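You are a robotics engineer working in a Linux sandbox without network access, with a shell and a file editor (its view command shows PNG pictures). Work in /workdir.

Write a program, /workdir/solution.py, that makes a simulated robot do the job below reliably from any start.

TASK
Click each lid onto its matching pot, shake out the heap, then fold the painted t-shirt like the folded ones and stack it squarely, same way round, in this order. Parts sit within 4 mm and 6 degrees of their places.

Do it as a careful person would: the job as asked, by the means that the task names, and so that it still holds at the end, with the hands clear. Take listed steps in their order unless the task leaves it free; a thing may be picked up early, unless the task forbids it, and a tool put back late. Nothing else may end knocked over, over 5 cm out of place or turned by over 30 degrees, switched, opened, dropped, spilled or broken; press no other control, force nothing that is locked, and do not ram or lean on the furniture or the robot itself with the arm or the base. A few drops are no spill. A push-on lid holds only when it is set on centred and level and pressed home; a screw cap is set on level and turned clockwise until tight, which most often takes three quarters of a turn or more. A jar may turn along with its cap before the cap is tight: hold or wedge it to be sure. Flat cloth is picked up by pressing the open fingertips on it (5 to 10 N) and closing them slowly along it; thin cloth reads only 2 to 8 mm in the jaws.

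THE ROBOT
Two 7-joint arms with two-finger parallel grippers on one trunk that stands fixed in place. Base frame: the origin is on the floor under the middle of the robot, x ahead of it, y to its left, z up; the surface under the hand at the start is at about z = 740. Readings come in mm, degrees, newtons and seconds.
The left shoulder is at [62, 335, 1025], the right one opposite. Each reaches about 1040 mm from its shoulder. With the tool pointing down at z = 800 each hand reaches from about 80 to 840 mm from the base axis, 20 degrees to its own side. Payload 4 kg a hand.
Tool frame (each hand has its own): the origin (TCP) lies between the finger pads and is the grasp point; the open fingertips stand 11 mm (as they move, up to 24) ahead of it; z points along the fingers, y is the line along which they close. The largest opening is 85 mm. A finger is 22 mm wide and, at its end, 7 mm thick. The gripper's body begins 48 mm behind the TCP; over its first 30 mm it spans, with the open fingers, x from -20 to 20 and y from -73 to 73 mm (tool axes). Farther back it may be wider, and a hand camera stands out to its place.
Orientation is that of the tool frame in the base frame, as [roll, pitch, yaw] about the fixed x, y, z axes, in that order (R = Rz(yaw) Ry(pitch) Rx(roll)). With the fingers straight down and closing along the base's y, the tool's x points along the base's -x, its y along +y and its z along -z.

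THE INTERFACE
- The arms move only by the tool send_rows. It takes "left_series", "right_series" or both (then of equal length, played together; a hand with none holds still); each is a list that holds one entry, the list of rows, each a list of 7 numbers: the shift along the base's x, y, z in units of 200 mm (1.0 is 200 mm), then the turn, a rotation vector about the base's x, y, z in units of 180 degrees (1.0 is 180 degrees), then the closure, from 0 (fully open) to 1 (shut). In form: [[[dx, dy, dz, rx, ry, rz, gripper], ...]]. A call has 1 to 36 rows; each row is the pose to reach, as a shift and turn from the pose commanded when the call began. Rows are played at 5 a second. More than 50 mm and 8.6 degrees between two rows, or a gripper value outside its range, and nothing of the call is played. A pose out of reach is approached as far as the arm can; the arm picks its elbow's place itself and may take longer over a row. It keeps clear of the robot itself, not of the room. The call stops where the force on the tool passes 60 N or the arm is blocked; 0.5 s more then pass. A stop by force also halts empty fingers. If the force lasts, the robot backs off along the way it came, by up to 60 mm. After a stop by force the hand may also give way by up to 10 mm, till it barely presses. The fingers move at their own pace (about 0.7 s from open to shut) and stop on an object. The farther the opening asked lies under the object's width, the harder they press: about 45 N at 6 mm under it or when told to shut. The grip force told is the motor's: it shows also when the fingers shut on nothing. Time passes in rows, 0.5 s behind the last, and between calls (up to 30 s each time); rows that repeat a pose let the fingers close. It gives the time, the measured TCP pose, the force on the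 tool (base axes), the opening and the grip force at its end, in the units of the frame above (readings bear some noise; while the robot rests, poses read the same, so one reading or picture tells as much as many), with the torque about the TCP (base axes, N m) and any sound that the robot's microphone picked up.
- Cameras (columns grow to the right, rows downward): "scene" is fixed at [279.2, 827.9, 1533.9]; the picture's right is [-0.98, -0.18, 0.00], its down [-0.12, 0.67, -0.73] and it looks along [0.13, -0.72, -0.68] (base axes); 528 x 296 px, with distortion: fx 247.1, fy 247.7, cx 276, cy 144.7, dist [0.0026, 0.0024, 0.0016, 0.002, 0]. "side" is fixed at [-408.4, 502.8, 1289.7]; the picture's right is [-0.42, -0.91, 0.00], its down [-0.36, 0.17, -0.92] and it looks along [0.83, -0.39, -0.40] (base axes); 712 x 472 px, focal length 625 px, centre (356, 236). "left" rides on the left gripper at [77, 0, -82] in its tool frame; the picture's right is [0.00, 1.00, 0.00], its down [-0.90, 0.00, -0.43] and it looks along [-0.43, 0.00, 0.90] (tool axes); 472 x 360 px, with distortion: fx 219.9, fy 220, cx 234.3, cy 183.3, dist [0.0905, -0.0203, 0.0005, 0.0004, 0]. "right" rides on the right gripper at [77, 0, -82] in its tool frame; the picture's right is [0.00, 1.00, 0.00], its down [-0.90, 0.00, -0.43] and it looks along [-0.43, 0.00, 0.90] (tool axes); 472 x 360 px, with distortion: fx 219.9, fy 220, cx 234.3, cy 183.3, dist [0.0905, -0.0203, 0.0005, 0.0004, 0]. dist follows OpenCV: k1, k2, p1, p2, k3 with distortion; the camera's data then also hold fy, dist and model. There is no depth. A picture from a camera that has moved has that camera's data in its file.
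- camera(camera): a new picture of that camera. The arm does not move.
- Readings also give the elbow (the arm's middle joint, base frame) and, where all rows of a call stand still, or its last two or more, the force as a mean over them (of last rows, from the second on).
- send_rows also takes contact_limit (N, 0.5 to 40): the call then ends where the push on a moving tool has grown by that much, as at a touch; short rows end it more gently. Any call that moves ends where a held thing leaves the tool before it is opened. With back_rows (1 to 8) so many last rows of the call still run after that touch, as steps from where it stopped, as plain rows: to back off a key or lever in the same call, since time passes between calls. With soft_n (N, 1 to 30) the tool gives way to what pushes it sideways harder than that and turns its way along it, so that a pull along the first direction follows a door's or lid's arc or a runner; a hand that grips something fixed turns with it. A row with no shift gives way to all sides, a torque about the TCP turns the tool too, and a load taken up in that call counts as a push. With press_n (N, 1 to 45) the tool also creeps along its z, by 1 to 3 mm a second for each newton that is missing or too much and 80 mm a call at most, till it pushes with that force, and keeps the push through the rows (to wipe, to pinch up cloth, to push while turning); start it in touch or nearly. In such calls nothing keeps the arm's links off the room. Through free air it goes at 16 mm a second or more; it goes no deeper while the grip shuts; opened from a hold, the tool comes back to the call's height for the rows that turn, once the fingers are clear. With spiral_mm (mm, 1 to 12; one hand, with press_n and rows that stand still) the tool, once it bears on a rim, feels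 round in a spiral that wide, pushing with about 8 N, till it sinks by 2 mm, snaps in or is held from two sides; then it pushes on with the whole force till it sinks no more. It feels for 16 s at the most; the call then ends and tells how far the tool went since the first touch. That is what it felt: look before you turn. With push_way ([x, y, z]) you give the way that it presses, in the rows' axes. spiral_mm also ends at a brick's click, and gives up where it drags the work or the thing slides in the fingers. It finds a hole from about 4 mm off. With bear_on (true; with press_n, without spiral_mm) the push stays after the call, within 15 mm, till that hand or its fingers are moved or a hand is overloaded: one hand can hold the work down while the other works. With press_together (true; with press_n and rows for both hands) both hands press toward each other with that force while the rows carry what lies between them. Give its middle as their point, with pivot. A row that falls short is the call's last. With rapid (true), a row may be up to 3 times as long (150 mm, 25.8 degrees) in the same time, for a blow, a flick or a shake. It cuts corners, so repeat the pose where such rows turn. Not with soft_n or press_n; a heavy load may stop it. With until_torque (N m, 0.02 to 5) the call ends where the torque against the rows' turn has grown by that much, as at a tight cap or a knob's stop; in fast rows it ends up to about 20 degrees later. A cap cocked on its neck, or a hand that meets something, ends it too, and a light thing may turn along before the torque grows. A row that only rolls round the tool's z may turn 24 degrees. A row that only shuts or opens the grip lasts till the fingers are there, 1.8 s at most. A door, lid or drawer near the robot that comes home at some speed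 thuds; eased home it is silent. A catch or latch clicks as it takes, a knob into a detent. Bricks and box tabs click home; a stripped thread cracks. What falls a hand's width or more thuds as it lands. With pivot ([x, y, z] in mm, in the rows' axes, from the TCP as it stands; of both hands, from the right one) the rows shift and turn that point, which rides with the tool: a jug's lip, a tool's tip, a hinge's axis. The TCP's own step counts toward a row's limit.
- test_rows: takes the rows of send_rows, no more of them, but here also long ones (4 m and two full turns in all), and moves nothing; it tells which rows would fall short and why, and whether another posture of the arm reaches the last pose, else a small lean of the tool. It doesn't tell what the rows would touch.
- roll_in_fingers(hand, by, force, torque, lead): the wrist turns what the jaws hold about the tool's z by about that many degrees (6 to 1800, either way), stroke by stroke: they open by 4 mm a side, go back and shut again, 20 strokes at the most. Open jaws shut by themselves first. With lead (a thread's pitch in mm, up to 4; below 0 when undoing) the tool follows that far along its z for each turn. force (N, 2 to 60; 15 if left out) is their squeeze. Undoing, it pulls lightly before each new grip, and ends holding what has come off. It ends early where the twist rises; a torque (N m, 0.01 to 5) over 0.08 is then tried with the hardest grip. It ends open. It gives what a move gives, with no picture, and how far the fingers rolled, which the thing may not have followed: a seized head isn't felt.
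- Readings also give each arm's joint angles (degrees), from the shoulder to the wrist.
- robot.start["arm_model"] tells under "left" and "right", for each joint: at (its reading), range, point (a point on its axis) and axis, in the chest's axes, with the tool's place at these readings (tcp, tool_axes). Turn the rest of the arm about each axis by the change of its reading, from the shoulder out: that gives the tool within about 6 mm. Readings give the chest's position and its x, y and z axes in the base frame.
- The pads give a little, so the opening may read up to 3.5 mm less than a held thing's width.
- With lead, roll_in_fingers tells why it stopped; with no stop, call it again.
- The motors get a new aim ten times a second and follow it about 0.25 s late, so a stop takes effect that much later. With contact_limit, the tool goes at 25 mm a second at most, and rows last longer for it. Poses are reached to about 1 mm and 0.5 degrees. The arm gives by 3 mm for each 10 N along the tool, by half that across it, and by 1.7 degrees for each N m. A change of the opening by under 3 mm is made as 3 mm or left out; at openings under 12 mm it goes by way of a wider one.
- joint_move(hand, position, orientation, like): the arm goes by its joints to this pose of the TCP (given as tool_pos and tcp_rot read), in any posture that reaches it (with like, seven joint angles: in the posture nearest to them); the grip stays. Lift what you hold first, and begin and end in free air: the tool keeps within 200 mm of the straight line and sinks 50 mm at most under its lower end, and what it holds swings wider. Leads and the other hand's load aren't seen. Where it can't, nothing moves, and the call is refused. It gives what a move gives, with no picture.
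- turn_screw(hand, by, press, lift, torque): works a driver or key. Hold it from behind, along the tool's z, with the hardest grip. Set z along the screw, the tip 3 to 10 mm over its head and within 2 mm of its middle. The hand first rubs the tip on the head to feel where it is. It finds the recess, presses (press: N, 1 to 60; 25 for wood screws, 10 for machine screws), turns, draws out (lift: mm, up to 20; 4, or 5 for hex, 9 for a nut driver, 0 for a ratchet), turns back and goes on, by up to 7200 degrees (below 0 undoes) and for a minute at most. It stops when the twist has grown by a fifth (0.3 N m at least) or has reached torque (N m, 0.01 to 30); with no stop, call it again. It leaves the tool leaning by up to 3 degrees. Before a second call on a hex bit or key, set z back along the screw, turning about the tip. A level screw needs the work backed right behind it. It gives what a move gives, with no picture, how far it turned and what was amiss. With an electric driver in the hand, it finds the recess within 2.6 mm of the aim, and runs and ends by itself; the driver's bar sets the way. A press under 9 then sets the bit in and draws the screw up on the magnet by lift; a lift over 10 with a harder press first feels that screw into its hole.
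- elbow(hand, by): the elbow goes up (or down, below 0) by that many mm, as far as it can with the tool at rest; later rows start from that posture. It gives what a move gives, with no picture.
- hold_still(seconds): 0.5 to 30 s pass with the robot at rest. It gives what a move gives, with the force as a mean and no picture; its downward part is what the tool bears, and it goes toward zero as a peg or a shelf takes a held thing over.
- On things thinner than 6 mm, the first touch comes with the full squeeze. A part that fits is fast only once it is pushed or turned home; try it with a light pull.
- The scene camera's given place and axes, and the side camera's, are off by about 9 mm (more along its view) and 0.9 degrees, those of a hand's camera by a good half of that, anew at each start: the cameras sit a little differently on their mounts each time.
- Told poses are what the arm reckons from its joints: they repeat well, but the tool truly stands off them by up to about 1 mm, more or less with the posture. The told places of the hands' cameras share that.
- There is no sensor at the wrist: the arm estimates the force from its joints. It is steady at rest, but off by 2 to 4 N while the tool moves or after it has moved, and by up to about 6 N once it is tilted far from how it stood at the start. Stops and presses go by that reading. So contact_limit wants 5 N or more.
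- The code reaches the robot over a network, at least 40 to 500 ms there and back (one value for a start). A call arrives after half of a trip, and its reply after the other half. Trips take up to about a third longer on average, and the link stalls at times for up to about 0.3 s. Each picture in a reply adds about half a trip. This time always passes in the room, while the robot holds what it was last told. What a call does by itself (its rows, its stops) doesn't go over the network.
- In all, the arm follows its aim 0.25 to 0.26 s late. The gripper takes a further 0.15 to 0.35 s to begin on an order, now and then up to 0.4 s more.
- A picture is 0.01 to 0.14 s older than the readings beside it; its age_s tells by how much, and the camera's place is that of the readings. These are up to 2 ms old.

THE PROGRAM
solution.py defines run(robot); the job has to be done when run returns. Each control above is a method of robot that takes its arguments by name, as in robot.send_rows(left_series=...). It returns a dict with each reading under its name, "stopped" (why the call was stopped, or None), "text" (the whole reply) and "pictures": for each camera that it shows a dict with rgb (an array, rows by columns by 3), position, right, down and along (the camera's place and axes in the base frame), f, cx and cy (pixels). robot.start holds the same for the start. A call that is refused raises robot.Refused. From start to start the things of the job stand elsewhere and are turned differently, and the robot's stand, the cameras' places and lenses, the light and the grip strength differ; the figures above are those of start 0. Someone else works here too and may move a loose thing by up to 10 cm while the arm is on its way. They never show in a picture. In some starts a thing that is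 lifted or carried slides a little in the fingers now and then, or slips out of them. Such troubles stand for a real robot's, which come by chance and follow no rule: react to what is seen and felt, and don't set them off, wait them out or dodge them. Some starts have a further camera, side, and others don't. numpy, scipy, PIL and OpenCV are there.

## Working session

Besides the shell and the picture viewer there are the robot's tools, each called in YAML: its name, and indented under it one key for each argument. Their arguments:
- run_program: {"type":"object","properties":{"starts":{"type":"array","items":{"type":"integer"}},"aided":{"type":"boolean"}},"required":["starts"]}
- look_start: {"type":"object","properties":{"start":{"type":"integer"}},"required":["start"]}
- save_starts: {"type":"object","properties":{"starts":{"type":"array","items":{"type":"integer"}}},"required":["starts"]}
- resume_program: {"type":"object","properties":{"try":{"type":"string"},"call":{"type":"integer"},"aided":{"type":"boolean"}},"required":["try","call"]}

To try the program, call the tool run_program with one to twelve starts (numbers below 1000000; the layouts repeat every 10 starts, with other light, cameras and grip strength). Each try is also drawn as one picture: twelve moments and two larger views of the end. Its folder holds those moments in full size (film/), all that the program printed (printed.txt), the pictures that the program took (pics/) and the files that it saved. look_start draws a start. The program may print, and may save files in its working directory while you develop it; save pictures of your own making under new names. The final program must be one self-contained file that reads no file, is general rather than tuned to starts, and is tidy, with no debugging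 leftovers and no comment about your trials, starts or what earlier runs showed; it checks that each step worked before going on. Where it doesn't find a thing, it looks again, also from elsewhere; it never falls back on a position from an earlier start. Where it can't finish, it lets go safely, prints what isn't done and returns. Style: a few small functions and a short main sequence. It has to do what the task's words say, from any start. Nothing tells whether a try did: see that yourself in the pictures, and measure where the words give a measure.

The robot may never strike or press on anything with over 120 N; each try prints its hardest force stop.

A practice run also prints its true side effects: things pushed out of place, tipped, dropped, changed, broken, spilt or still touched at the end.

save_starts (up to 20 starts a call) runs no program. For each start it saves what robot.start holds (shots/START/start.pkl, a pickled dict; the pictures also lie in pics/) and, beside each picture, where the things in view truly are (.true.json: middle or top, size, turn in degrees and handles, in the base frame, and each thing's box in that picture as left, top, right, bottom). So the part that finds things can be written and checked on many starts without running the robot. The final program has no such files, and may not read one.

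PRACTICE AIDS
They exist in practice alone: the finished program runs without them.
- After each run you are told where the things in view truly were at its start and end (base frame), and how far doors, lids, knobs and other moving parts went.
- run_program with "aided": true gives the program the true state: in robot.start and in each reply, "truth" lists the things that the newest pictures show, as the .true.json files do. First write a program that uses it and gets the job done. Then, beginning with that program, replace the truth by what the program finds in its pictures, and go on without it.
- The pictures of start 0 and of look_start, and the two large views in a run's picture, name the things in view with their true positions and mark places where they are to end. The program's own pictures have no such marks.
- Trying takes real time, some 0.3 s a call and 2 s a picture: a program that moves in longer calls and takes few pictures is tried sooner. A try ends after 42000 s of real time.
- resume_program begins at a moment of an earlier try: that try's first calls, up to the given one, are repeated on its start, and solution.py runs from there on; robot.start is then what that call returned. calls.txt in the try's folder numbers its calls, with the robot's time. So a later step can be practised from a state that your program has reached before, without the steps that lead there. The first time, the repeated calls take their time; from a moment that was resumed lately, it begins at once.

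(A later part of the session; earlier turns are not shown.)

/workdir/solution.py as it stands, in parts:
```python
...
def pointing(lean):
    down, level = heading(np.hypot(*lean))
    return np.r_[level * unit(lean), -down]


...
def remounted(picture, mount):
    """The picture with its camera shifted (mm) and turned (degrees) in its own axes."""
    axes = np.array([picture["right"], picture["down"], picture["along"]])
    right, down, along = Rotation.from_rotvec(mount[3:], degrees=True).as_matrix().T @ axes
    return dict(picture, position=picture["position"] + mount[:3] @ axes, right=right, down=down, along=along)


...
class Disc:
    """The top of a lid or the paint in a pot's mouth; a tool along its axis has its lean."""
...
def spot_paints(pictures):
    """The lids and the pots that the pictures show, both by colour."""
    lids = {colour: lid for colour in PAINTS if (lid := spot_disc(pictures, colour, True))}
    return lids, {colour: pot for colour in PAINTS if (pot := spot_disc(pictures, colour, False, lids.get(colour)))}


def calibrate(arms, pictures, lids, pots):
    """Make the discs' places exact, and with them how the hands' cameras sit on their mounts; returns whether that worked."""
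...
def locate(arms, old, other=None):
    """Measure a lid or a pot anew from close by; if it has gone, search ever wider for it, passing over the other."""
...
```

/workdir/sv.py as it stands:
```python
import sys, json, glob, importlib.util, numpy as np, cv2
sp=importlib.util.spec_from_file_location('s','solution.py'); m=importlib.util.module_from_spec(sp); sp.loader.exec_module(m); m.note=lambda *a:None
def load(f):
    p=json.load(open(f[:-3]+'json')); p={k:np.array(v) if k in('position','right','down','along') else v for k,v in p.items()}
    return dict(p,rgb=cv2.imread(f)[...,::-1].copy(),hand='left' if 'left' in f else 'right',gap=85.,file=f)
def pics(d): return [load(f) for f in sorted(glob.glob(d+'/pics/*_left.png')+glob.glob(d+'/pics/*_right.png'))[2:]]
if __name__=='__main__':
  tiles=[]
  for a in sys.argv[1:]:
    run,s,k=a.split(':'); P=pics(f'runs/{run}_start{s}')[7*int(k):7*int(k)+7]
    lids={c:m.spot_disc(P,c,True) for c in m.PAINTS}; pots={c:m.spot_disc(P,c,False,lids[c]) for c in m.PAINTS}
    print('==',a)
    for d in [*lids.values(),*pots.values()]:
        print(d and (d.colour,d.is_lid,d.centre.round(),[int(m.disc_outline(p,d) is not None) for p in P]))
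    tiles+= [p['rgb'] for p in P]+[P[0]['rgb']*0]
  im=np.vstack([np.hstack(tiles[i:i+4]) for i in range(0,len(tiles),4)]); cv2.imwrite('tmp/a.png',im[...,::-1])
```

run_program:
  starts: [217,237,220,221,222,223,224,225,226,227,228,229]

```text
start 217: the program ran to its end; ended at 760 s after 363 calls; force stops 0; side effects: none; picture: runs/030_start217/film.png
truly, at the start (base frame, mm): fabric paint set middle [370.0, 303.0, 767.0], turned -80.0 degrees; red pot lid middle [394.0, 451.0, 752.0], turned -75.0 degrees; blue pot lid middle [486.0, 403.0, 752.0], turned 7.0 degrees; yellow pot lid middle [325.0, 451.0, 752.0], turned 46.0 degrees; painted t-shirt middle [704.0, -542.0, 772.0], its own corners (two of the hem, then the upper outer ends) [[674.0, -468.0, 741.0], [705.0, -534.0, 741.0], [627.0, -621.0, 741.0], [759.0, -465.0, 741.0]], the middle of its top edge [710.0, -628.0, 745.0], 20% lying open; paint set board middle [385.0, 374.0, 743.0], turned -95.0 degrees; folded t-shirt middle [382.0, -369.0, 771.0], turned -62.0 degrees; folded t-shirt middle [387.0, -370.0, 750.0], turned -63.0 degrees
truly, at the end (base frame, mm): fabric paint set middle [373.0, 303.0, 767.0], turned -80.0 degrees; red pot lid middle [306.0, 292.0, 788.0], turned -75.0 degrees; blue pot lid middle [373.0, 303.0, 788.0], turned 7.0 degrees; yellow pot lid middle [440.0, 315.0, 788.0], turned 46.0 degrees; painted t-shirt middle [375.0, -376.0, 796.0], its own corners (two of the hem, then the upper outer ends) [[432.0, -288.0, 788.0], [474.0, -385.0, 783.0], [395.0, -382.0, 807.0], [445.0, -356.0, 788.0]], the middle of its top edge [474.0, -323.0, 783.0], 28% lying open; folded t-shirt middle [382.0, -370.0, 771.0], turned -62.0 degrees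; folded t-shirt middle [387.0, -370.0, 750.0], turned -63.0 degrees; paint set board middle [386.0, 374.0, 743.0], turned -95.0 degrees
The red lid has clicked on.
The yellow lid has clicked on.
The blue lid has clicked on.
The shirt lies up to 10 mm beyond the pile's edges, its print 4 mm from the one below.

start 237: the program ran to its end; ended at 913 s after 441 calls; force stops 0; side effects: none; picture: runs/030_start237/film.png
truly, at the start (base frame, mm): fabric paint set middle [370.0, 303.0, 767.0], turned -80.0 degrees; red pot lid middle [394.0, 451.0, 752.0], turned -75.0 degrees; blue pot lid middle [486.0, 403.0, 752.0], turned 7.0 degrees; yellow pot lid middle [325.0, 451.0, 752.0], turned 46.0 degrees; painted t-shirt middle [704.0, -542.0, 772.0], its own corners (two of the hem, then the upper outer ends) [[674.0, -468.0, 741.0], [705.0, -534.0, 741.0], [627.0, -621.0, 741.0], [759.0, -465.0, 741.0]], the middle of its top edge [710.0, -628.0, 745.0], 20% lying open; paint set board middle [385.0, 374.0, 743.0], turned -95.0 degrees; folded t-shirt middle [382.0, -369.0, 771.0], turned -62.0 degrees; folded t-shirt middle [387.0, -370.0, 750.0], turned -63.0 degrees
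truly, at the end (base frame, mm): fabric paint set middle [372.0, 304.0, 767.0], turned -80.0 degrees; red pot lid middle [305.0, 292.0, 788.0], turned -77.0 degrees; blue pot lid middle [372.0, 304.0, 788.0], turned 2.0 degrees; yellow pot lid middle [439.0, 315.0, 788.0], turned 46.0 degrees; painted t-shirt middle [373.0, -370.0, 794.0], its own corners (two of the hem, then the upper outer ends) [[435.0, -284.0, 783.0], [467.0, -398.0, 798.0], [438.0, -364.0, 802.0], [426.0, -360.0, 796.0]], the middle of its top edge [469.0, -313.0, 783.0], 29% lying open; folded t-shirt middle [382.0, -370.0, 771.0], turned -62.0 degrees; folded t-shirt middle [387.0, -370.0, 750.0], turned -63.0 degrees; paint set board middle [386.0, 374.0, 743.0], turned -95.0 degrees
The red lid has clicked on.
The yellow lid has clicked on.
The blue lid has clicked on.
The shirt lies up to 10 mm beyond the pile's edges, its print 13 mm from the one below.

start 220: the program ran to its end; ended at 654 s after 360 calls; force stops 0; side effects: none; picture: runs/030_start220/film.png
truly, at the start (base frame, mm): fabric paint set middle [512.0, 387.0, 765.0], turned 33.0 degrees; red pot lid middle [371.0, 515.0, 752.0], turned -156.0 degrees; blue pot lid middle [571.0, 530.0, 751.0], turned 100.0 degrees; yellow pot lid middle [307.0, 474.0, 750.0], turned 94.0 degrees; painted t-shirt middle [763.0, -448.0, 772.0], its own corners (two of the hem, then the upper outer ends) [[749.0, -370.0, 741.0], [765.0, -441.0, 741.0], [670.0, -508.0, 741.0], [833.0, -385.0, 741.0]], the middle of its top edge [750.0, -534.0, 745.0], 21% lying open; paint set board middle [447.0, 464.0, 743.0], turned -90.0 degrees; folded t-shirt middle [467.0, -260.0, 771.0], turned -69.0 degrees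; folded t-shirt middle [473.0, -258.0, 750.0], turned -70.0 degrees
truly, at the end (base frame, mm): fabric paint set middle [514.0, 387.0, 765.0], turned 34.0 degrees; red pot lid middle [552.0, 329.0, 784.0], turned -156.0 degrees; blue pot lid middle [514.0, 386.0, 786.0], turned 100.0 degrees; yellow pot lid middle [476.0, 442.0, 789.0], turned 94.0 degrees; painted t-shirt middle [457.0, -264.0, 795.0], its own corners (two of the hem, then the upper outer ends) [[504.0, -203.0, 789.0], [544.0, -293.0, 789.0], [501.0, -256.0, 807.0], [522.0, -245.0, 792.0]], the middle of its top edge [567.0, -228.0, 784.0], 29% lying open; paint set board middle [448.0, 464.0, 743.0], turned -90.0 degrees; folded t-shirt middle [467.0, -260.0, 771.0], turned -69.0 degrees; folded t-shirt middle [473.0, -258.0, 750.0], turned -70.0 degrees
The red lid has clicked on.
The yellow lid has clicked on.
The blue lid has clicked on.
The shirt lies up to 10 mm beyond the pile's edges, its print 9 mm from the one below.

start 221: the program ran to its end; ended at 637 s after 351 calls; force stops 0; side effects: none; picture: runs/030_start221/film.png
truly, at the start (base frame, mm): fabric paint set middle [405.0, 348.0, 766.0], turned -75.0 degrees; red pot lid middle [428.0, 469.0, 752.0], turned -96.0 degrees; blue pot lid middle [532.0, 447.0, 752.0], turned -60.0 degrees; yellow pot lid middle [369.0, 519.0, 750.0], turned -30.0 degrees; painted t-shirt middle [785.0, -483.0, 772.0], its own corners (two of the hem, then the upper outer ends) [[814.0, -409.0, 741.0], [791.0, -478.0, 741.0], [675.0, -486.0, 741.0], [878.0, -465.0, 741.0]], the middle of its top edge [729.0, -549.0, 745.0], 20% lying open; paint set board middle [424.0, 427.0, 743.0], turned -96.0 degrees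; folded t-shirt middle [449.0, -346.0, 771.0], turned -72.0 degrees; folded t-shirt middle [455.0, -341.0, 750.0], turned -73.0 degrees
truly, at the end (base frame, mm): fabric paint set middle [406.0, 348.0, 766.0], turned -75.0 degrees; red pot lid middle [340.0, 329.0, 784.0], turned -96.0 degrees; blue pot lid middle [406.0, 346.0, 787.0], turned -60.0 degrees; yellow pot lid middle [472.0, 363.0, 789.0], turned -28.0 degrees; painted t-shirt middle [442.0, -350.0, 795.0], its own corners (two of the hem, then the upper outer ends) [[501.0, -281.0, 787.0], [521.0, -356.0, 792.0], [485.0, -389.0, 806.0], [500.0, -352.0, 789.0]], the middle of its top edge [552.0, -302.0, 783.0], 29% lying open; folded t-shirt middle [449.0, -346.0, 771.0], turned -72.0 degrees; paint set board middle [425.0, 427.0, 743.0], turned -96.0 degrees; folded t-shirt middle [455.0, -341.0, 750.0], turned -73.0 degrees
The red lid has clicked on.
The yellow lid has clicked on.
The blue lid has clicked on.
The shirt lies up to 12 mm beyond the pile's edges, its print 10 mm from the one below.

start 222: the program ran to its end; ended at 597 s after 337 calls; force stops 0; side effects: none; picture: runs/030_start222/film.png
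truly, at the start (base frame, mm): fabric paint set middle [403.0, 384.0, 765.0], turned 86.0 degrees; red pot lid middle [376.0, 486.0, 752.0], turned -81.0 degrees; blue pot lid middle [527.0, 504.0, 752.0], turned -13.0 degrees; yellow pot lid middle [297.0, 556.0, 751.0], turned -143.0 degrees; painted t-shirt middle [709.0, -427.0, 772.0], its own corners (two of the hem, then the upper outer ends) [[694.0, -350.0, 741.0], [712.0, -420.0, 741.0], [617.0, -489.0, 741.0], [778.0, -363.0, 741.0]], the middle of its top edge [697.0, -514.0, 745.0], 21% lying open; paint set board middle [400.0, 472.0, 743.0], turned -92.0 degrees; folded t-shirt middle [418.0, -217.0, 771.0], turned -99.0 degrees; folded t-shirt middle [424.0, -224.0, 750.0], turned -101.0 degrees
truly, at the end (base frame, mm): fabric paint set middle [404.0, 385.0, 765.0], turned 85.0 degrees; red pot lid middle [472.0, 376.0, 786.0], turned -80.0 degrees; blue pot lid middle [404.0, 382.0, 786.0], turned -13.0 degrees; yellow pot lid middle [336.0, 387.0, 786.0], turned -146.0 degrees; painted t-shirt middle [410.0, -217.0, 796.0], its own corners (two of the hem, then the upper outer ends) [[497.0, -183.0, 789.0], [488.0, -264.0, 793.0], [452.0, -213.0, 802.0], [471.0, -214.0, 793.0]], the middle of its top edge [516.0, -247.0, 783.0], 27% lying open; paint set board middle [400.0, 472.0, 743.0], turned -92.0 degrees; folded t-shirt middle [418.0, -217.0, 771.0], turned -99.0 degrees; folded t-shirt middle [424.0, -224.0, 750.0], turned -101.0 degrees
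The red lid has clicked on.
The yellow lid has clicked on.
The blue lid has clicked on.
The shirt lies up to 4 mm beyond the pile's edges, its print 7 mm from the one below.

start 223: the program ran to its end; ended at 618 s after 359 calls; force stops 0; side effects: none; picture: runs/030_start223/film.png
truly, at the start (base frame, mm): fabric paint set middle [382.0, 341.0, 766.0], turned 108.0 degrees; red pot lid middle [438.0, 432.0, 752.0], turned -177.0 degrees; blue pot lid middle [509.0, 488.0, 752.0], turned -63.0 degrees; yellow pot lid middle [324.0, 489.0, 752.0], turned 38.0 degrees; painted t-shirt middle [796.0, -523.0, 772.0], its own corners (two of the hem, then the upper outer ends) [[796.0, -444.0, 741.0], [800.0, -517.0, 741.0], [695.0, -567.0, 741.0], [876.0, -473.0, 741.0]], the middle of its top edge [769.0, -606.0, 745.0], 21% lying open; paint set board middle [430.0, 428.0, 743.0], turned -83.0 degrees; folded t-shirt middle [464.0, -335.0, 771.0], turned -96.0 degrees; folded t-shirt middle [471.0, -340.0, 750.0], turned -97.0 degrees
truly, at the end (base frame, mm): fabric paint set middle [384.0, 340.0, 766.0], turned 108.0 degrees; red pot lid middle [449.0, 359.0, 789.0], turned -178.0 degrees; blue pot lid middle [384.0, 338.0, 787.0], turned -63.0 degrees; yellow pot lid middle [320.0, 318.0, 785.0], turned 38.0 degrees; painted t-shirt middle [453.0, -337.0, 797.0], its own corners (two of the hem, then the upper outer ends) [[558.0, -292.0, 791.0], [530.0, -392.0, 791.0], [499.0, -360.0, 809.0], [485.0, -333.0, 804.0]], the middle of its top edge [563.0, -342.0, 783.0], 27% lying open; folded t-shirt middle [464.0, -335.0, 771.0], turned -96.0 degrees; paint set board middle [431.0, 428.0, 743.0], turned -83.0 degrees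; folded t-shirt middle [471.0, -340.0, 750.0], turned -97.0 degrees
The red lid has clicked on.
The yellow lid has clicked on.
The blue lid has clicked on.
The shirt lies up to 6 mm beyond the pile's edges, its print 6 mm from the one below.

start 224: the program ran to its end; ended at 770 s after 418 calls; force stops 0; side effects: none; picture: runs/030_start224/film.png
truly, at the start (base frame, mm): fabric paint set middle [431.0, 342.0, 766.0], turned 69.0 degrees; red pot lid middle [414.0, 469.0, 752.0], turned -22.0 degrees; blue pot lid middle [555.0, 448.0, 751.0], turned -12.0 degrees; yellow pot lid middle [310.0, 443.0, 752.0], turned -111.0 degrees; painted t-shirt middle [789.0, -467.0, 772.0], its own corners (two of the hem, then the upper outer ends) [[784.0, -387.0, 741.0], [792.0, -460.0, 741.0], [690.0, -516.0, 741.0], [865.0, -412.0, 741.0]], the middle of its top edge [766.0, -551.0, 745.0], 21% lying open; paint set board middle [420.0, 408.0, 743.0], turned -88.0 degrees; folded t-shirt middle [421.0, -374.0, 771.0], turned -100.0 degrees; folded t-shirt middle [427.0, -380.0, 750.0], turned -102.0 degrees
truly, at the end (base frame, mm): fabric paint set middle [433.0, 341.0, 766.0], turned 69.0 degrees; red pot lid middle [496.0, 315.0, 785.0], turned -23.0 degrees; blue pot lid middle [433.0, 340.0, 787.0], turned -12.0 degrees; yellow pot lid middle [370.0, 364.0, 789.0], turned -109.0 degrees; painted t-shirt middle [413.0, -373.0, 794.0], its own corners (two of the hem, then the upper outer ends) [[523.0, -330.0, 790.0], [472.0, -430.0, 791.0], [500.0, -361.0, 789.0], [458.0, -433.0, 802.0]], the middle of its top edge [528.0, -379.0, 783.0], 28% lying open; folded t-shirt middle [421.0, -374.0, 771.0], turned -100.0 degrees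; paint set board middle [420.0, 408.0, 743.0], turned -88.0 degrees; folded t-shirt middle [427.0, -380.0, 750.0], turned -102.0 degrees
The red lid has clicked on.
The yellow lid has clicked on.
The blue lid has clicked on.
Trying again, as the cloth is not in the fingers.
Trying again, as the cloth is not in the fingers.
The shirt lies up to 7 mm beyond the pile's edges, its print 4 mm from the one below.

start 225: the program ran to its end; ended at 671 s after 378 calls; force stops 0; side effects: none; picture: runs/030_start225/film.png
truly, at the start (base frame, mm): fabric paint set middle [576.0, 406.0, 765.0], turned 3.0 degrees; red pot lid middle [421.0, 425.0, 752.0], turned -23.0 degrees; blue pot lid middle [403.0, 356.0, 752.0], turned -156.0 degrees; yellow pot lid middle [329.0, 414.0, 752.0], turned -136.0 degrees; painted t-shirt middle [742.0, -481.0, 772.0], its own corners (two of the hem, then the upper outer ends) [[706.0, -410.0, 741.0], [743.0, -473.0, 741.0], [671.0, -565.0, 741.0], [791.0, -400.0, 741.0]], the middle of its top edge [754.0, -567.0, 745.0], 21% lying open; paint set board middle [436.0, 419.0, 743.0], turned -89.0 degrees; folded t-shirt middle [476.0, -360.0, 771.0], turned -96.0 degrees
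truly, at the end (base frame, mm): fabric paint set middle [576.0, 406.0, 765.0], turned 3.0 degrees; red pot lid middle [582.0, 338.0, 785.0], turned -30.0 degrees; blue pot lid middle [579.0, 406.0, 786.0], turned -156.0 degrees; yellow pot lid middle [575.0, 474.0, 787.0], turned -135.0 degrees; painted t-shirt middle [470.0, -365.0, 795.0], its own corners (two of the hem, then the upper outer ends) [[545.0, -348.0, 797.0], [519.0, -438.0, 794.0], [519.0, -394.0, 811.0], [531.0, -366.0, 786.0]], the middle of its top edge [585.0, -372.0, 783.0], 28% lying open; folded t-shirt middle [476.0, -360.0, 771.0], turned -96.0 degrees; paint set board middle [436.0, 419.0, 743.0], turned -89.0 degrees; folded t-shirt middle [483.0, -365.0, 750.0], turned -97.0 degrees
The red lid has clicked on.
The yellow lid has clicked on.
The blue lid has clicked on.
The shirt lies up to 9 mm beyond the pile's edges, its print 9 mm from the one below.

start 226: the program ran to its end; ended at 672 s after 393 calls; force stops 0; side effects: none; picture: runs/030_start226/film.png
truly, at the start (base frame, mm): fabric paint set middle [419.0, 365.0, 767.0], turned -78.0 degrees; red pot lid middle [315.0, 443.0, 752.0], turned -77.0 degrees; blue pot lid middle [563.0, 496.0, 752.0], turned 39.0 degrees; yellow pot lid middle [374.0, 503.0, 750.0], turned 90.0 degrees; painted t-shirt middle [740.0, -455.0, 772.0], its own corners (two of the hem, then the upper outer ends) [[766.0, -380.0, 741.0], [746.0, -450.0, 741.0], [630.0, -463.0, 741.0], [832.0, -434.0, 741.0]], the middle of its top edge [686.0, -524.0, 745.0], 21% lying open; paint set board middle [446.0, 430.0, 743.0], turned -79.0 degrees; folded t-shirt middle [466.0, -316.0, 771.0], turned -98.0 degrees
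truly, at the end (base frame, mm): fabric paint set middle [421.0, 365.0, 767.0], turned -77.0 degrees; red pot lid middle [354.0, 350.0, 788.0], turned -77.0 degrees; blue pot lid middle [421.0, 365.0, 788.0], turned 38.0 degrees; yellow pot lid middle [487.0, 380.0, 788.0], turned 79.0 degrees; painted t-shirt middle [461.0, -317.0, 796.0], its own corners (two of the hem, then the upper outer ends) [[566.0, -279.0, 787.0], [526.0, -380.0, 787.0], [526.0, -304.0, 798.0], [506.0, -349.0, 800.0]], the middle of its top edge [575.0, -319.0, 783.0], 29% lying open; folded t-shirt middle [466.0, -316.0, 771.0], turned -98.0 degrees; paint set board middle [447.0, 430.0, 743.0], turned -79.0 degrees; folded t-shirt middle [473.0, -323.0, 750.0], turned -99.0 degrees
The red lid has clicked on.
The yellow lid has clicked on.
The blue lid has clicked on.
The shirt lies up to 8 mm beyond the pile's edges, its print 5 mm from the one below.

start 227: the program ran to its end; ended at 693 s after 356 calls; force stops 0; side effects: none; picture: runs/030_start227/film.png
truly, at the start (base frame, mm): fabric paint set middle [370.0, 303.0, 767.0], turned -80.0 degrees; red pot lid middle [394.0, 451.0, 752.0], turned -75.0 degrees; blue pot lid middle [486.0, 403.0, 752.0], turned 7.0 degrees; yellow pot lid middle [325.0, 451.0, 752.0], turned 46.0 degrees; painted t-shirt middle [704.0, -542.0, 772.0], its own corners (two of the hem, then the upper outer ends) [[674.0, -468.0, 741.0], [705.0, -534.0, 741.0], [627.0, -621.0, 741.0], [759.0, -465.0, 741.0]], the middle of its top edge [710.0, -628.0, 745.0], 20% lying open; paint set board middle [385.0, 374.0, 743.0], turned -95.0 degrees; folded t-shirt middle [382.0, -369.0, 771.0], turned -62.0 degrees; folded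 t-shirt middle [387.0, -370.0, 750.0], turned -63.0 degrees; gift tray middle [615.0, 745.0, 772.0], turned -90.0 degrees
truly, at the end (base frame, mm): fabric paint set middle [372.0, 303.0, 767.0], turned -80.0 degrees; red pot lid middle [305.0, 292.0, 788.0], turned -75.0 degrees; blue pot lid middle [372.0, 303.0, 788.0], turned 6.0 degrees; yellow pot lid middle [439.0, 315.0, 788.0], turned 46.0 degrees; painted t-shirt middle [371.0, -376.0, 797.0], its own corners (two of the hem, then the upper outer ends) [[426.0, -264.0, 793.0], [453.0, -365.0, 800.0], [419.0, -403.0, 805.0], [408.0, -358.0, 793.0]], the middle of its top edge [469.0, -330.0, 783.0], 27% lying open; folded t-shirt middle [382.0, -370.0, 771.0], turned -62.0 degrees; folded t-shirt middle [387.0, -370.0, 750.0], turned -63.0 degrees; paint set board middle [386.0, 374.0, 743.0], turned -95.0 degrees
The red lid has clicked on.
The yellow lid has clicked on.
The blue lid has clicked on.
The shirt lies up to 5 mm beyond the pile's edges, its print 9 mm from the one below.

start 228: the program ran to its end; ended at 1196 s after 518 calls; force stops 0; side effects: none; picture: runs/030_start228/film.png
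truly, at the start (base frame, mm): fabric paint set middle [612.0, 497.0, 766.0], turned -106.0 degrees; red pot lid middle [495.0, 651.0, 752.0], turned 8.0 degrees; blue pot lid middle [421.0, 517.0, 752.0], turned -52.0 degrees; yellow pot lid middle [392.0, 604.0, 751.0], turned 60.0 degrees; painted t-shirt middle [781.0, -291.0, 772.0], its own corners (two of the hem, then the upper outer ends) [[790.0, -212.0, 741.0], [785.0, -285.0, 741.0], [675.0, -322.0, 741.0], [866.0, -250.0, 741.0]], the middle of its top edge [744.0, -369.0, 745.0], 20% lying open; folded t-shirt middle [495.0, -204.0, 771.0], turned -84.0 degrees; paint set board middle [526.0, 573.0, 743.0], turned -90.0 degrees; folded t-shirt middle [504.0, -199.0, 750.0], turned -85.0 degrees
truly, at the end (base frame, mm): fabric paint set middle [618.0, 497.0, 766.0], turned -106.0 degrees; red pot lid middle [552.0, 514.0, 789.0], turned 11.0 degrees; blue pot lid middle [618.0, 496.0, 787.0], turned -52.0 degrees; yellow pot lid middle [683.0, 477.0, 784.0], turned 58.0 degrees; painted t-shirt middle [489.0, -206.0, 795.0], its own corners (two of the hem, then the upper outer ends) [[555.0, -184.0, 793.0], [554.0, -251.0, 789.0], [523.0, -222.0, 805.0], [568.0, -226.0, 787.0]], the middle of its top edge [608.0, -193.0, 783.0], 29% lying open; paint set board middle [528.0, 573.0, 743.0], turned -90.0 degrees; folded t-shirt middle [495.0, -204.0, 771.0], turned -84.0 degrees; folded t-shirt middle [504.0, -199.0, 750.0], turned -85.0 degrees
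The red lid has clicked on.
The yellow lid has clicked on.
The blue lid has clicked on.
The shirt lies up to 24 mm beyond the pile's edges, its print 11 mm from the one below.
The shirt lies up to 15 mm beyond the pile's edges, its print 18 mm from the one below.

start 229: the program ran to its end; ended at 613 s after 333 calls; force stops 0; side effects: none; picture: runs/030_start229/film.png
truly, at the start (base frame, mm): fabric paint set middle [409.0, 353.0, 767.0], turned -92.0 degrees; red pot lid middle [448.0, 431.0, 752.0], turned -9.0 degrees; blue pot lid middle [534.0, 406.0, 752.0], turned 179.0 degrees; yellow pot lid middle [279.0, 454.0, 751.0], turned 107.0 degrees; painted t-shirt middle [688.0, -504.0, 772.0], its own corners (two of the hem, then the upper outer ends) [[655.0, -432.0, 741.0], [689.0, -497.0, 741.0], [614.0, -586.0, 741.0], [740.0, -425.0, 741.0]], the middle of its top edge [697.0, -590.0, 745.0], 21% lying open; paint set board middle [411.0, 388.0, 743.0], turned -92.0 degrees; folded t-shirt middle [390.0, -312.0, 771.0], turned -97.0 degrees; folded t-shirt middle [396.0, -318.0, 750.0], turned -98.0 degrees
truly, at the end (base frame, mm): fabric paint set middle [410.0, 353.0, 767.0], turned -92.0 degrees; red pot lid middle [342.0, 356.0, 788.0], turned -9.0 degrees; blue pot lid middle [410.0, 353.0, 788.0], turned 179.0 degrees; yellow pot lid middle [478.0, 351.0, 788.0], turned 107.0 degrees; painted t-shirt middle [380.0, -313.0, 796.0], its own corners (two of the hem, then the upper outer ends) [[455.0, -279.0, 791.0], [457.0, -350.0, 787.0], [400.0, -365.0, 812.0], [419.0, -328.0, 794.0]], the middle of its top edge [494.0, -318.0, 783.0], 28% lying open; folded t-shirt middle [390.0, -312.0, 771.0],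 turned -97.0 degrees; folded t-shirt middle [396.0, -318.0, 750.0], turned -98.0 degrees; paint set board middle [411.0, 388.0, 743.0], turned -92.0 degrees
The red lid has clicked on.
The yellow lid has clicked on.
The blue lid has clicked on.
The shirt lies up to 6 mm beyond the pile's edges, its print 11 mm from the one below.
```

```bash
cd /workdir && cmp solution.py tmp/final_B.py && python vf2.py 030 217,237,220,221,222,223,224,225,226,227,228,229 4
```

```text
217 7 pile [ 386. -376.] 28 176 212 783 stack [3. 0.] -1.5 195 215 811
237 9 pile [ 386. -372.] 27 177 211 786 stack [3. 0.] -0.7 196 228 808
220 7 pile [ 467. -251.] 22 175 213 779 stack [-1.  2.] -1.2 191 228 801
221 7 pile [ 447. -344.] 18 177 214 781 stack [ 0. -2.] 2.4 189 230 801
222 5 pile [ 422. -210.] -9 180 213 774 stack [-2.  0.] 3.3 183 216 805
223 7 pile [ 469. -335.] -5 174 214 776 stack [0. 1.] -2.4 180 220 799
224 7 pile [ 430. -365.] -11 178 214 776 stack [-3.  1.] 1.7 189 226 802
225 7 pile [ 476. -359.] -4 175 212 788 stack [-1. -2.] -2.1 191 221 816
226 7 pile [ 469. -325.] -6 177 214 783 stack [-1. -2.] -0.2 189 222 810
227 7 pile [ 379. -366.] 27 178 214 780 stack [-4.  1.] 4.4 187 217 802
228 7 pile [ 493. -202.] 6 177 215 779 stack [ 3. -5.] -1.8 191 227 807
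229 5 pile [ 394. -302.] -6 175 213 779 stack [-3. -1.] 3.5 182 221 806
```

View /workdir/tmp/a.png

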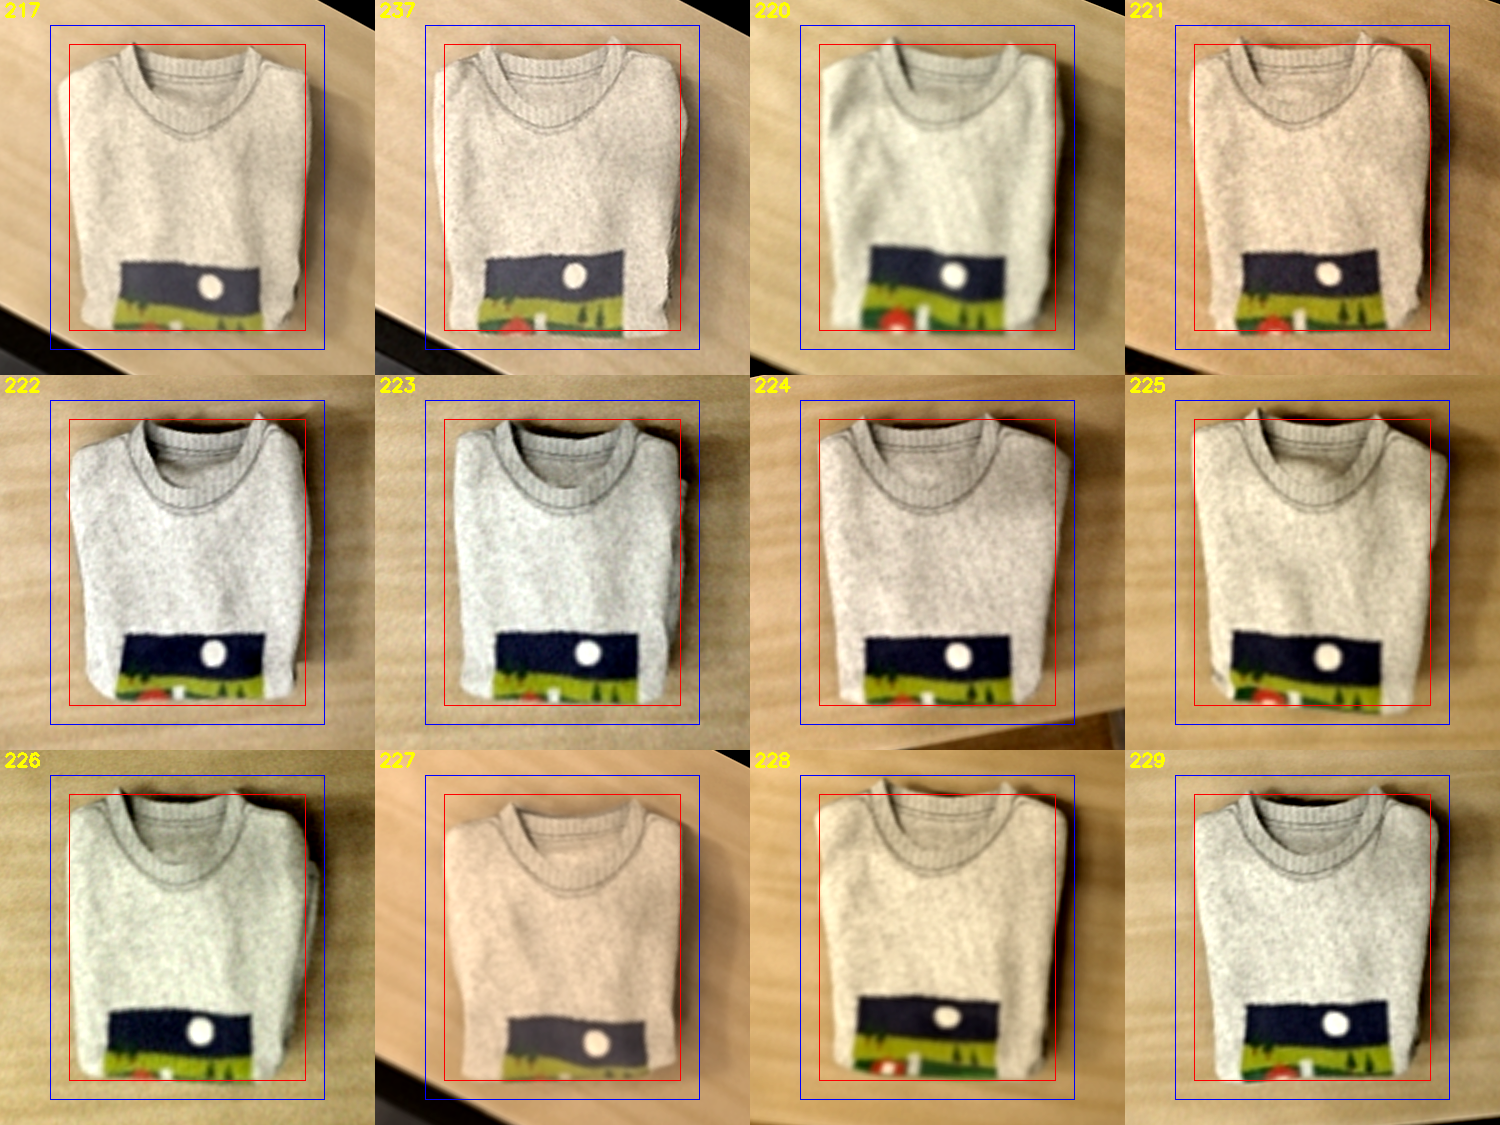

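```bash
cd /workdir && cat tmp/l217.py; echo ----; grep -nE "open\(|pickle|imread|imwrite|\.load|truth|note\(|snap\(|once|start [0-9]|TODO|debug" solution.py; echo "grep done"; grep -n "print(" solution.py; head -5 runs/030_start224/calls.txt | cut -c1-250; ls runs/030_start224/pics | grep png | sort -n | tr '\n' ' '; echo; ls runs/030_start217/pics | grep png | sort -n | tr '\n' ' '; echo;  ls runs/029_start217/pics | grep png | sort -n | head -30| tr '\n' ' '
```

```text
import sys; sys.path[:0]=['/workdir']
from sv import *
import types
P=pics('runs/029_start217'); l,p=m.spot_paints(P[1:8]); A=types.SimpleNamespace(mounts={h:np.zeros(6) for h in m.HANDS}); print(m.calibrate(A,P[1:8],[*l.values()],[*p.values()]))
for d in p.values(): print(d.colour,d.centre.round(1),d.lean.round(1))
Q=[m.remounted(x,A.mounts[x['hand']]) for x in P]; names=[x['file'][-12:-9] for x in P]; m.note=print
pot=p['red']
for sh in ([0,0,0],[0,3,0],[15,15,0],[-10,30,0]):
    it=iter(Q[names.index('090'):]); A.look=lambda *a:next(it)
    old=m.Disc('red',True,pot.centre-6*m.pointing(pot.lean)+sh,pot.lean)
    try: d=m.locate(A,old,pot); print(m.sits_on(d,pot))
    except Exception as e: print('fail',repr(e))
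i=names.index('104')
for c in('yellow','blue'):
    d=m.Disc(c,False,p[c].centre); print([m.still_there(x,d,11) for x in Q[i:i+6]],m.measure(Q[i:i+6],d),d.centre.round(1),d.lean.round(1))
----
grep done
699:            print(f"Trying again, as {trouble}.")
714:        print(f"The {colour} lid has clicked on.")
1209:    print(f"Trying again, as {trouble}.")
1339:    print(f"The shirt lies up to {beyond:.0f} mm beyond the pile's edges, its print {np.hypot(*off):.0f} mm from the one below.")
1387:        print(f"Not done: {'; '.join(undone)}, as {trouble}.")
1 9.5 s joint_move
2 17.5 s joint_move
3 18.6 s send_rows
4 19.7 s hold_still
5 19.8 s camera
000_left.png 000_right.png 000_scene.png 000_side.png 007_left.png 010_left.png 014_left.png 019_left.png 024_left.png 029_left.png 036_right.png 041_right.png 048_left.png 051_left.png 055_left.png 060_left.png 065_left.png 070_left.png 075_left.png 081_left.png 088_left.png 093_left.png 097_left.png 110_left.png 115_left.png 118_left.png 123_left.png 127_left.png 131_left.png 135_left.png 140_left.png 144_left.png 149_left.png 155_left.png 161_left.png 166_left.png 169_left.png 179_left.png 184_left.png 187_left.png 192_left.png 196_left.png 199_left.png 204_left.png 207_left.png 210_left.png 214_left.png 220_left.png 226_left.png 231_left.png 234_left.png 246_left.png 250_left.png 255_left.png 261_right.png 264_right.png 267_right.png 271_left.png 273_right.png 278_left.png 280_right.png 284_right.png 300_left.png 312_left.png 314_right.png 331_left.png 343_left.png 345_right.png 366_right.png 378_left.png 380_right.png 392_left.png 394_right.png 404_left.png 406_right.png 417_left.png 419_right.png 429_left.png 431_right.png 435_right.png 438_right.png 441_right.png 456_right.png 459_right.png 465_right.png 469_right.png 
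000_left.png 000_right.png 000_scene.png 000_side.png 007_left.png 011_left.png 015_left.png 020_left.png 025_left.png 030_left.png 035_right.png 040_right.png 048_left.png 052_left.png 055_left.png 061_left.png 066_left.png 071_left.png 076_left.png 082_left.png 090_left.png 095_left.png 098_left.png 109_left.png 113_left.png 116_left.png 121_left.png 125_left.png 129_left.png 133_left.png 138_left.png 142_left.png 146_left.png 152_left.png 159_left.png 163_left.png 167_left.png 179_left.png 184_left.png 187_left.png 191_left.png 196_left.png 199_left.png 204_left.png 208_left.png 211_left.png 216_left.png 221_left.png 228_left.png 232_left.png 235_left.png 246_left.png 251_left.png 254_left.png 260_right.png 264_right.png 267_right.png 270_left.png 272_right.png 278_left.png 280_right.png 284_right.png 299_left.png 312_left.png 314_right.png 328_left.png 330_right.png 341_left.png 343_right.png 354_left.png 356_right.png 366_left.png 368_right.png 372_right.png 375_right.png 380_right.png 396_right.png 399_right.png 411_right.png 414_right.png 
000_left.png 000_right.png 000_scene.png 000_side.png 007_left.png 011_left.png 015_left.png 020_left.png 025_left.png 030_left.png 035_right.png 039_right.png 047_left.png 052_left.png 056_left.png 061_left.png 066_left.png 071_left.png 076_left.png 082_left.png 090_left.png 095_left.png 099_left.png 104_left.png 108_left.png 112_left.png 117_left.png 121_left.png 125_left.png 130_left.png 
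```

View /workdir/runs/030_start224/film.png

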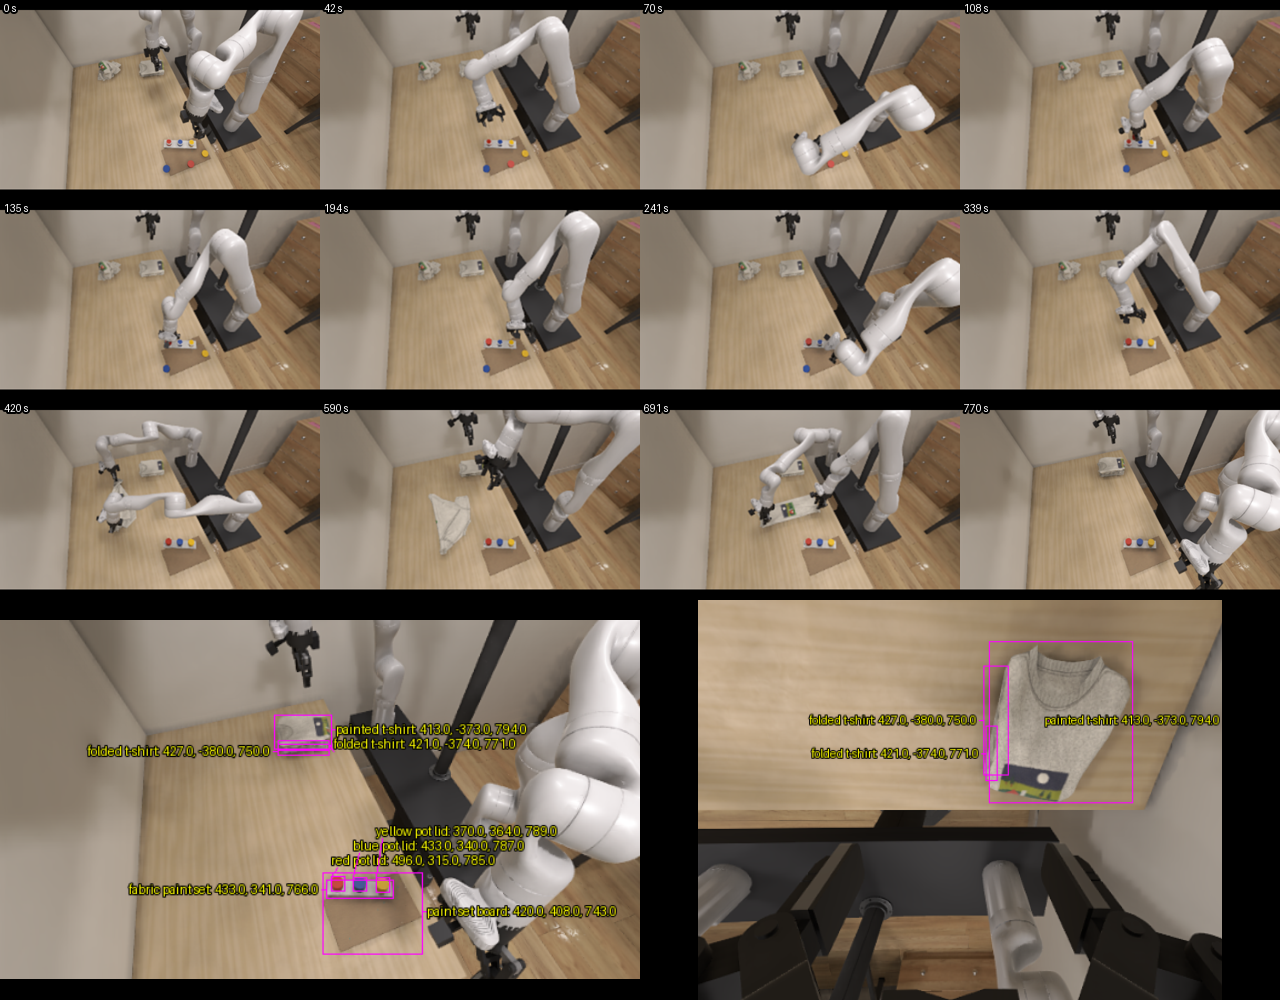

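```bash
cd /workdir && cat > tmp/l217b.py <<'E'
import sys; sys.path[:0]=['/workdir']
from sv import *
import types
for run in ('029','030'):
    P=pics(f'runs/{run}_start217'); l,p=m.spot_paints(P[1:8]); A=types.SimpleNamespace(mounts={h:np.zeros(6) for h in m.HANDS}); m.calibrate(A,P[1:8],[*l.values()],[*p.values()])
    Q=[m.remounted(x,A.mounts[x['hand']]) for x in P]; names=[x['file'][-12:-9] for x in P]
    pot=p['red']; it=iter(Q[names.index('090'):]); A.look=lambda *a:next(it)
    old=m.Disc('red',True,pot.centre-6*m.pointing(pot.lean),pot.lean); d=m.locate(A,old,pot)
    print(run,'lid shift',(d.centre-old.centre).round(1),'lean change',(d.lean-old.lean).round(1))
E
python tmp/l217b.py; awk '$1>=245 && $1<=335' runs/030_start224/calls.txt | cut -c1-110 | paste - - - | column -t -s$'\t'; cmp solution.py runs/030_start224/solution.py && echo same-file
```

```text
029 lid shift [-1.9 -6.4 -4.7] lean change [3.9 6.4]
030 lid shift [-1.3  1.4 -1.4] lean change [ 2.6 -1. ]
same-filebash: column: command not found
```

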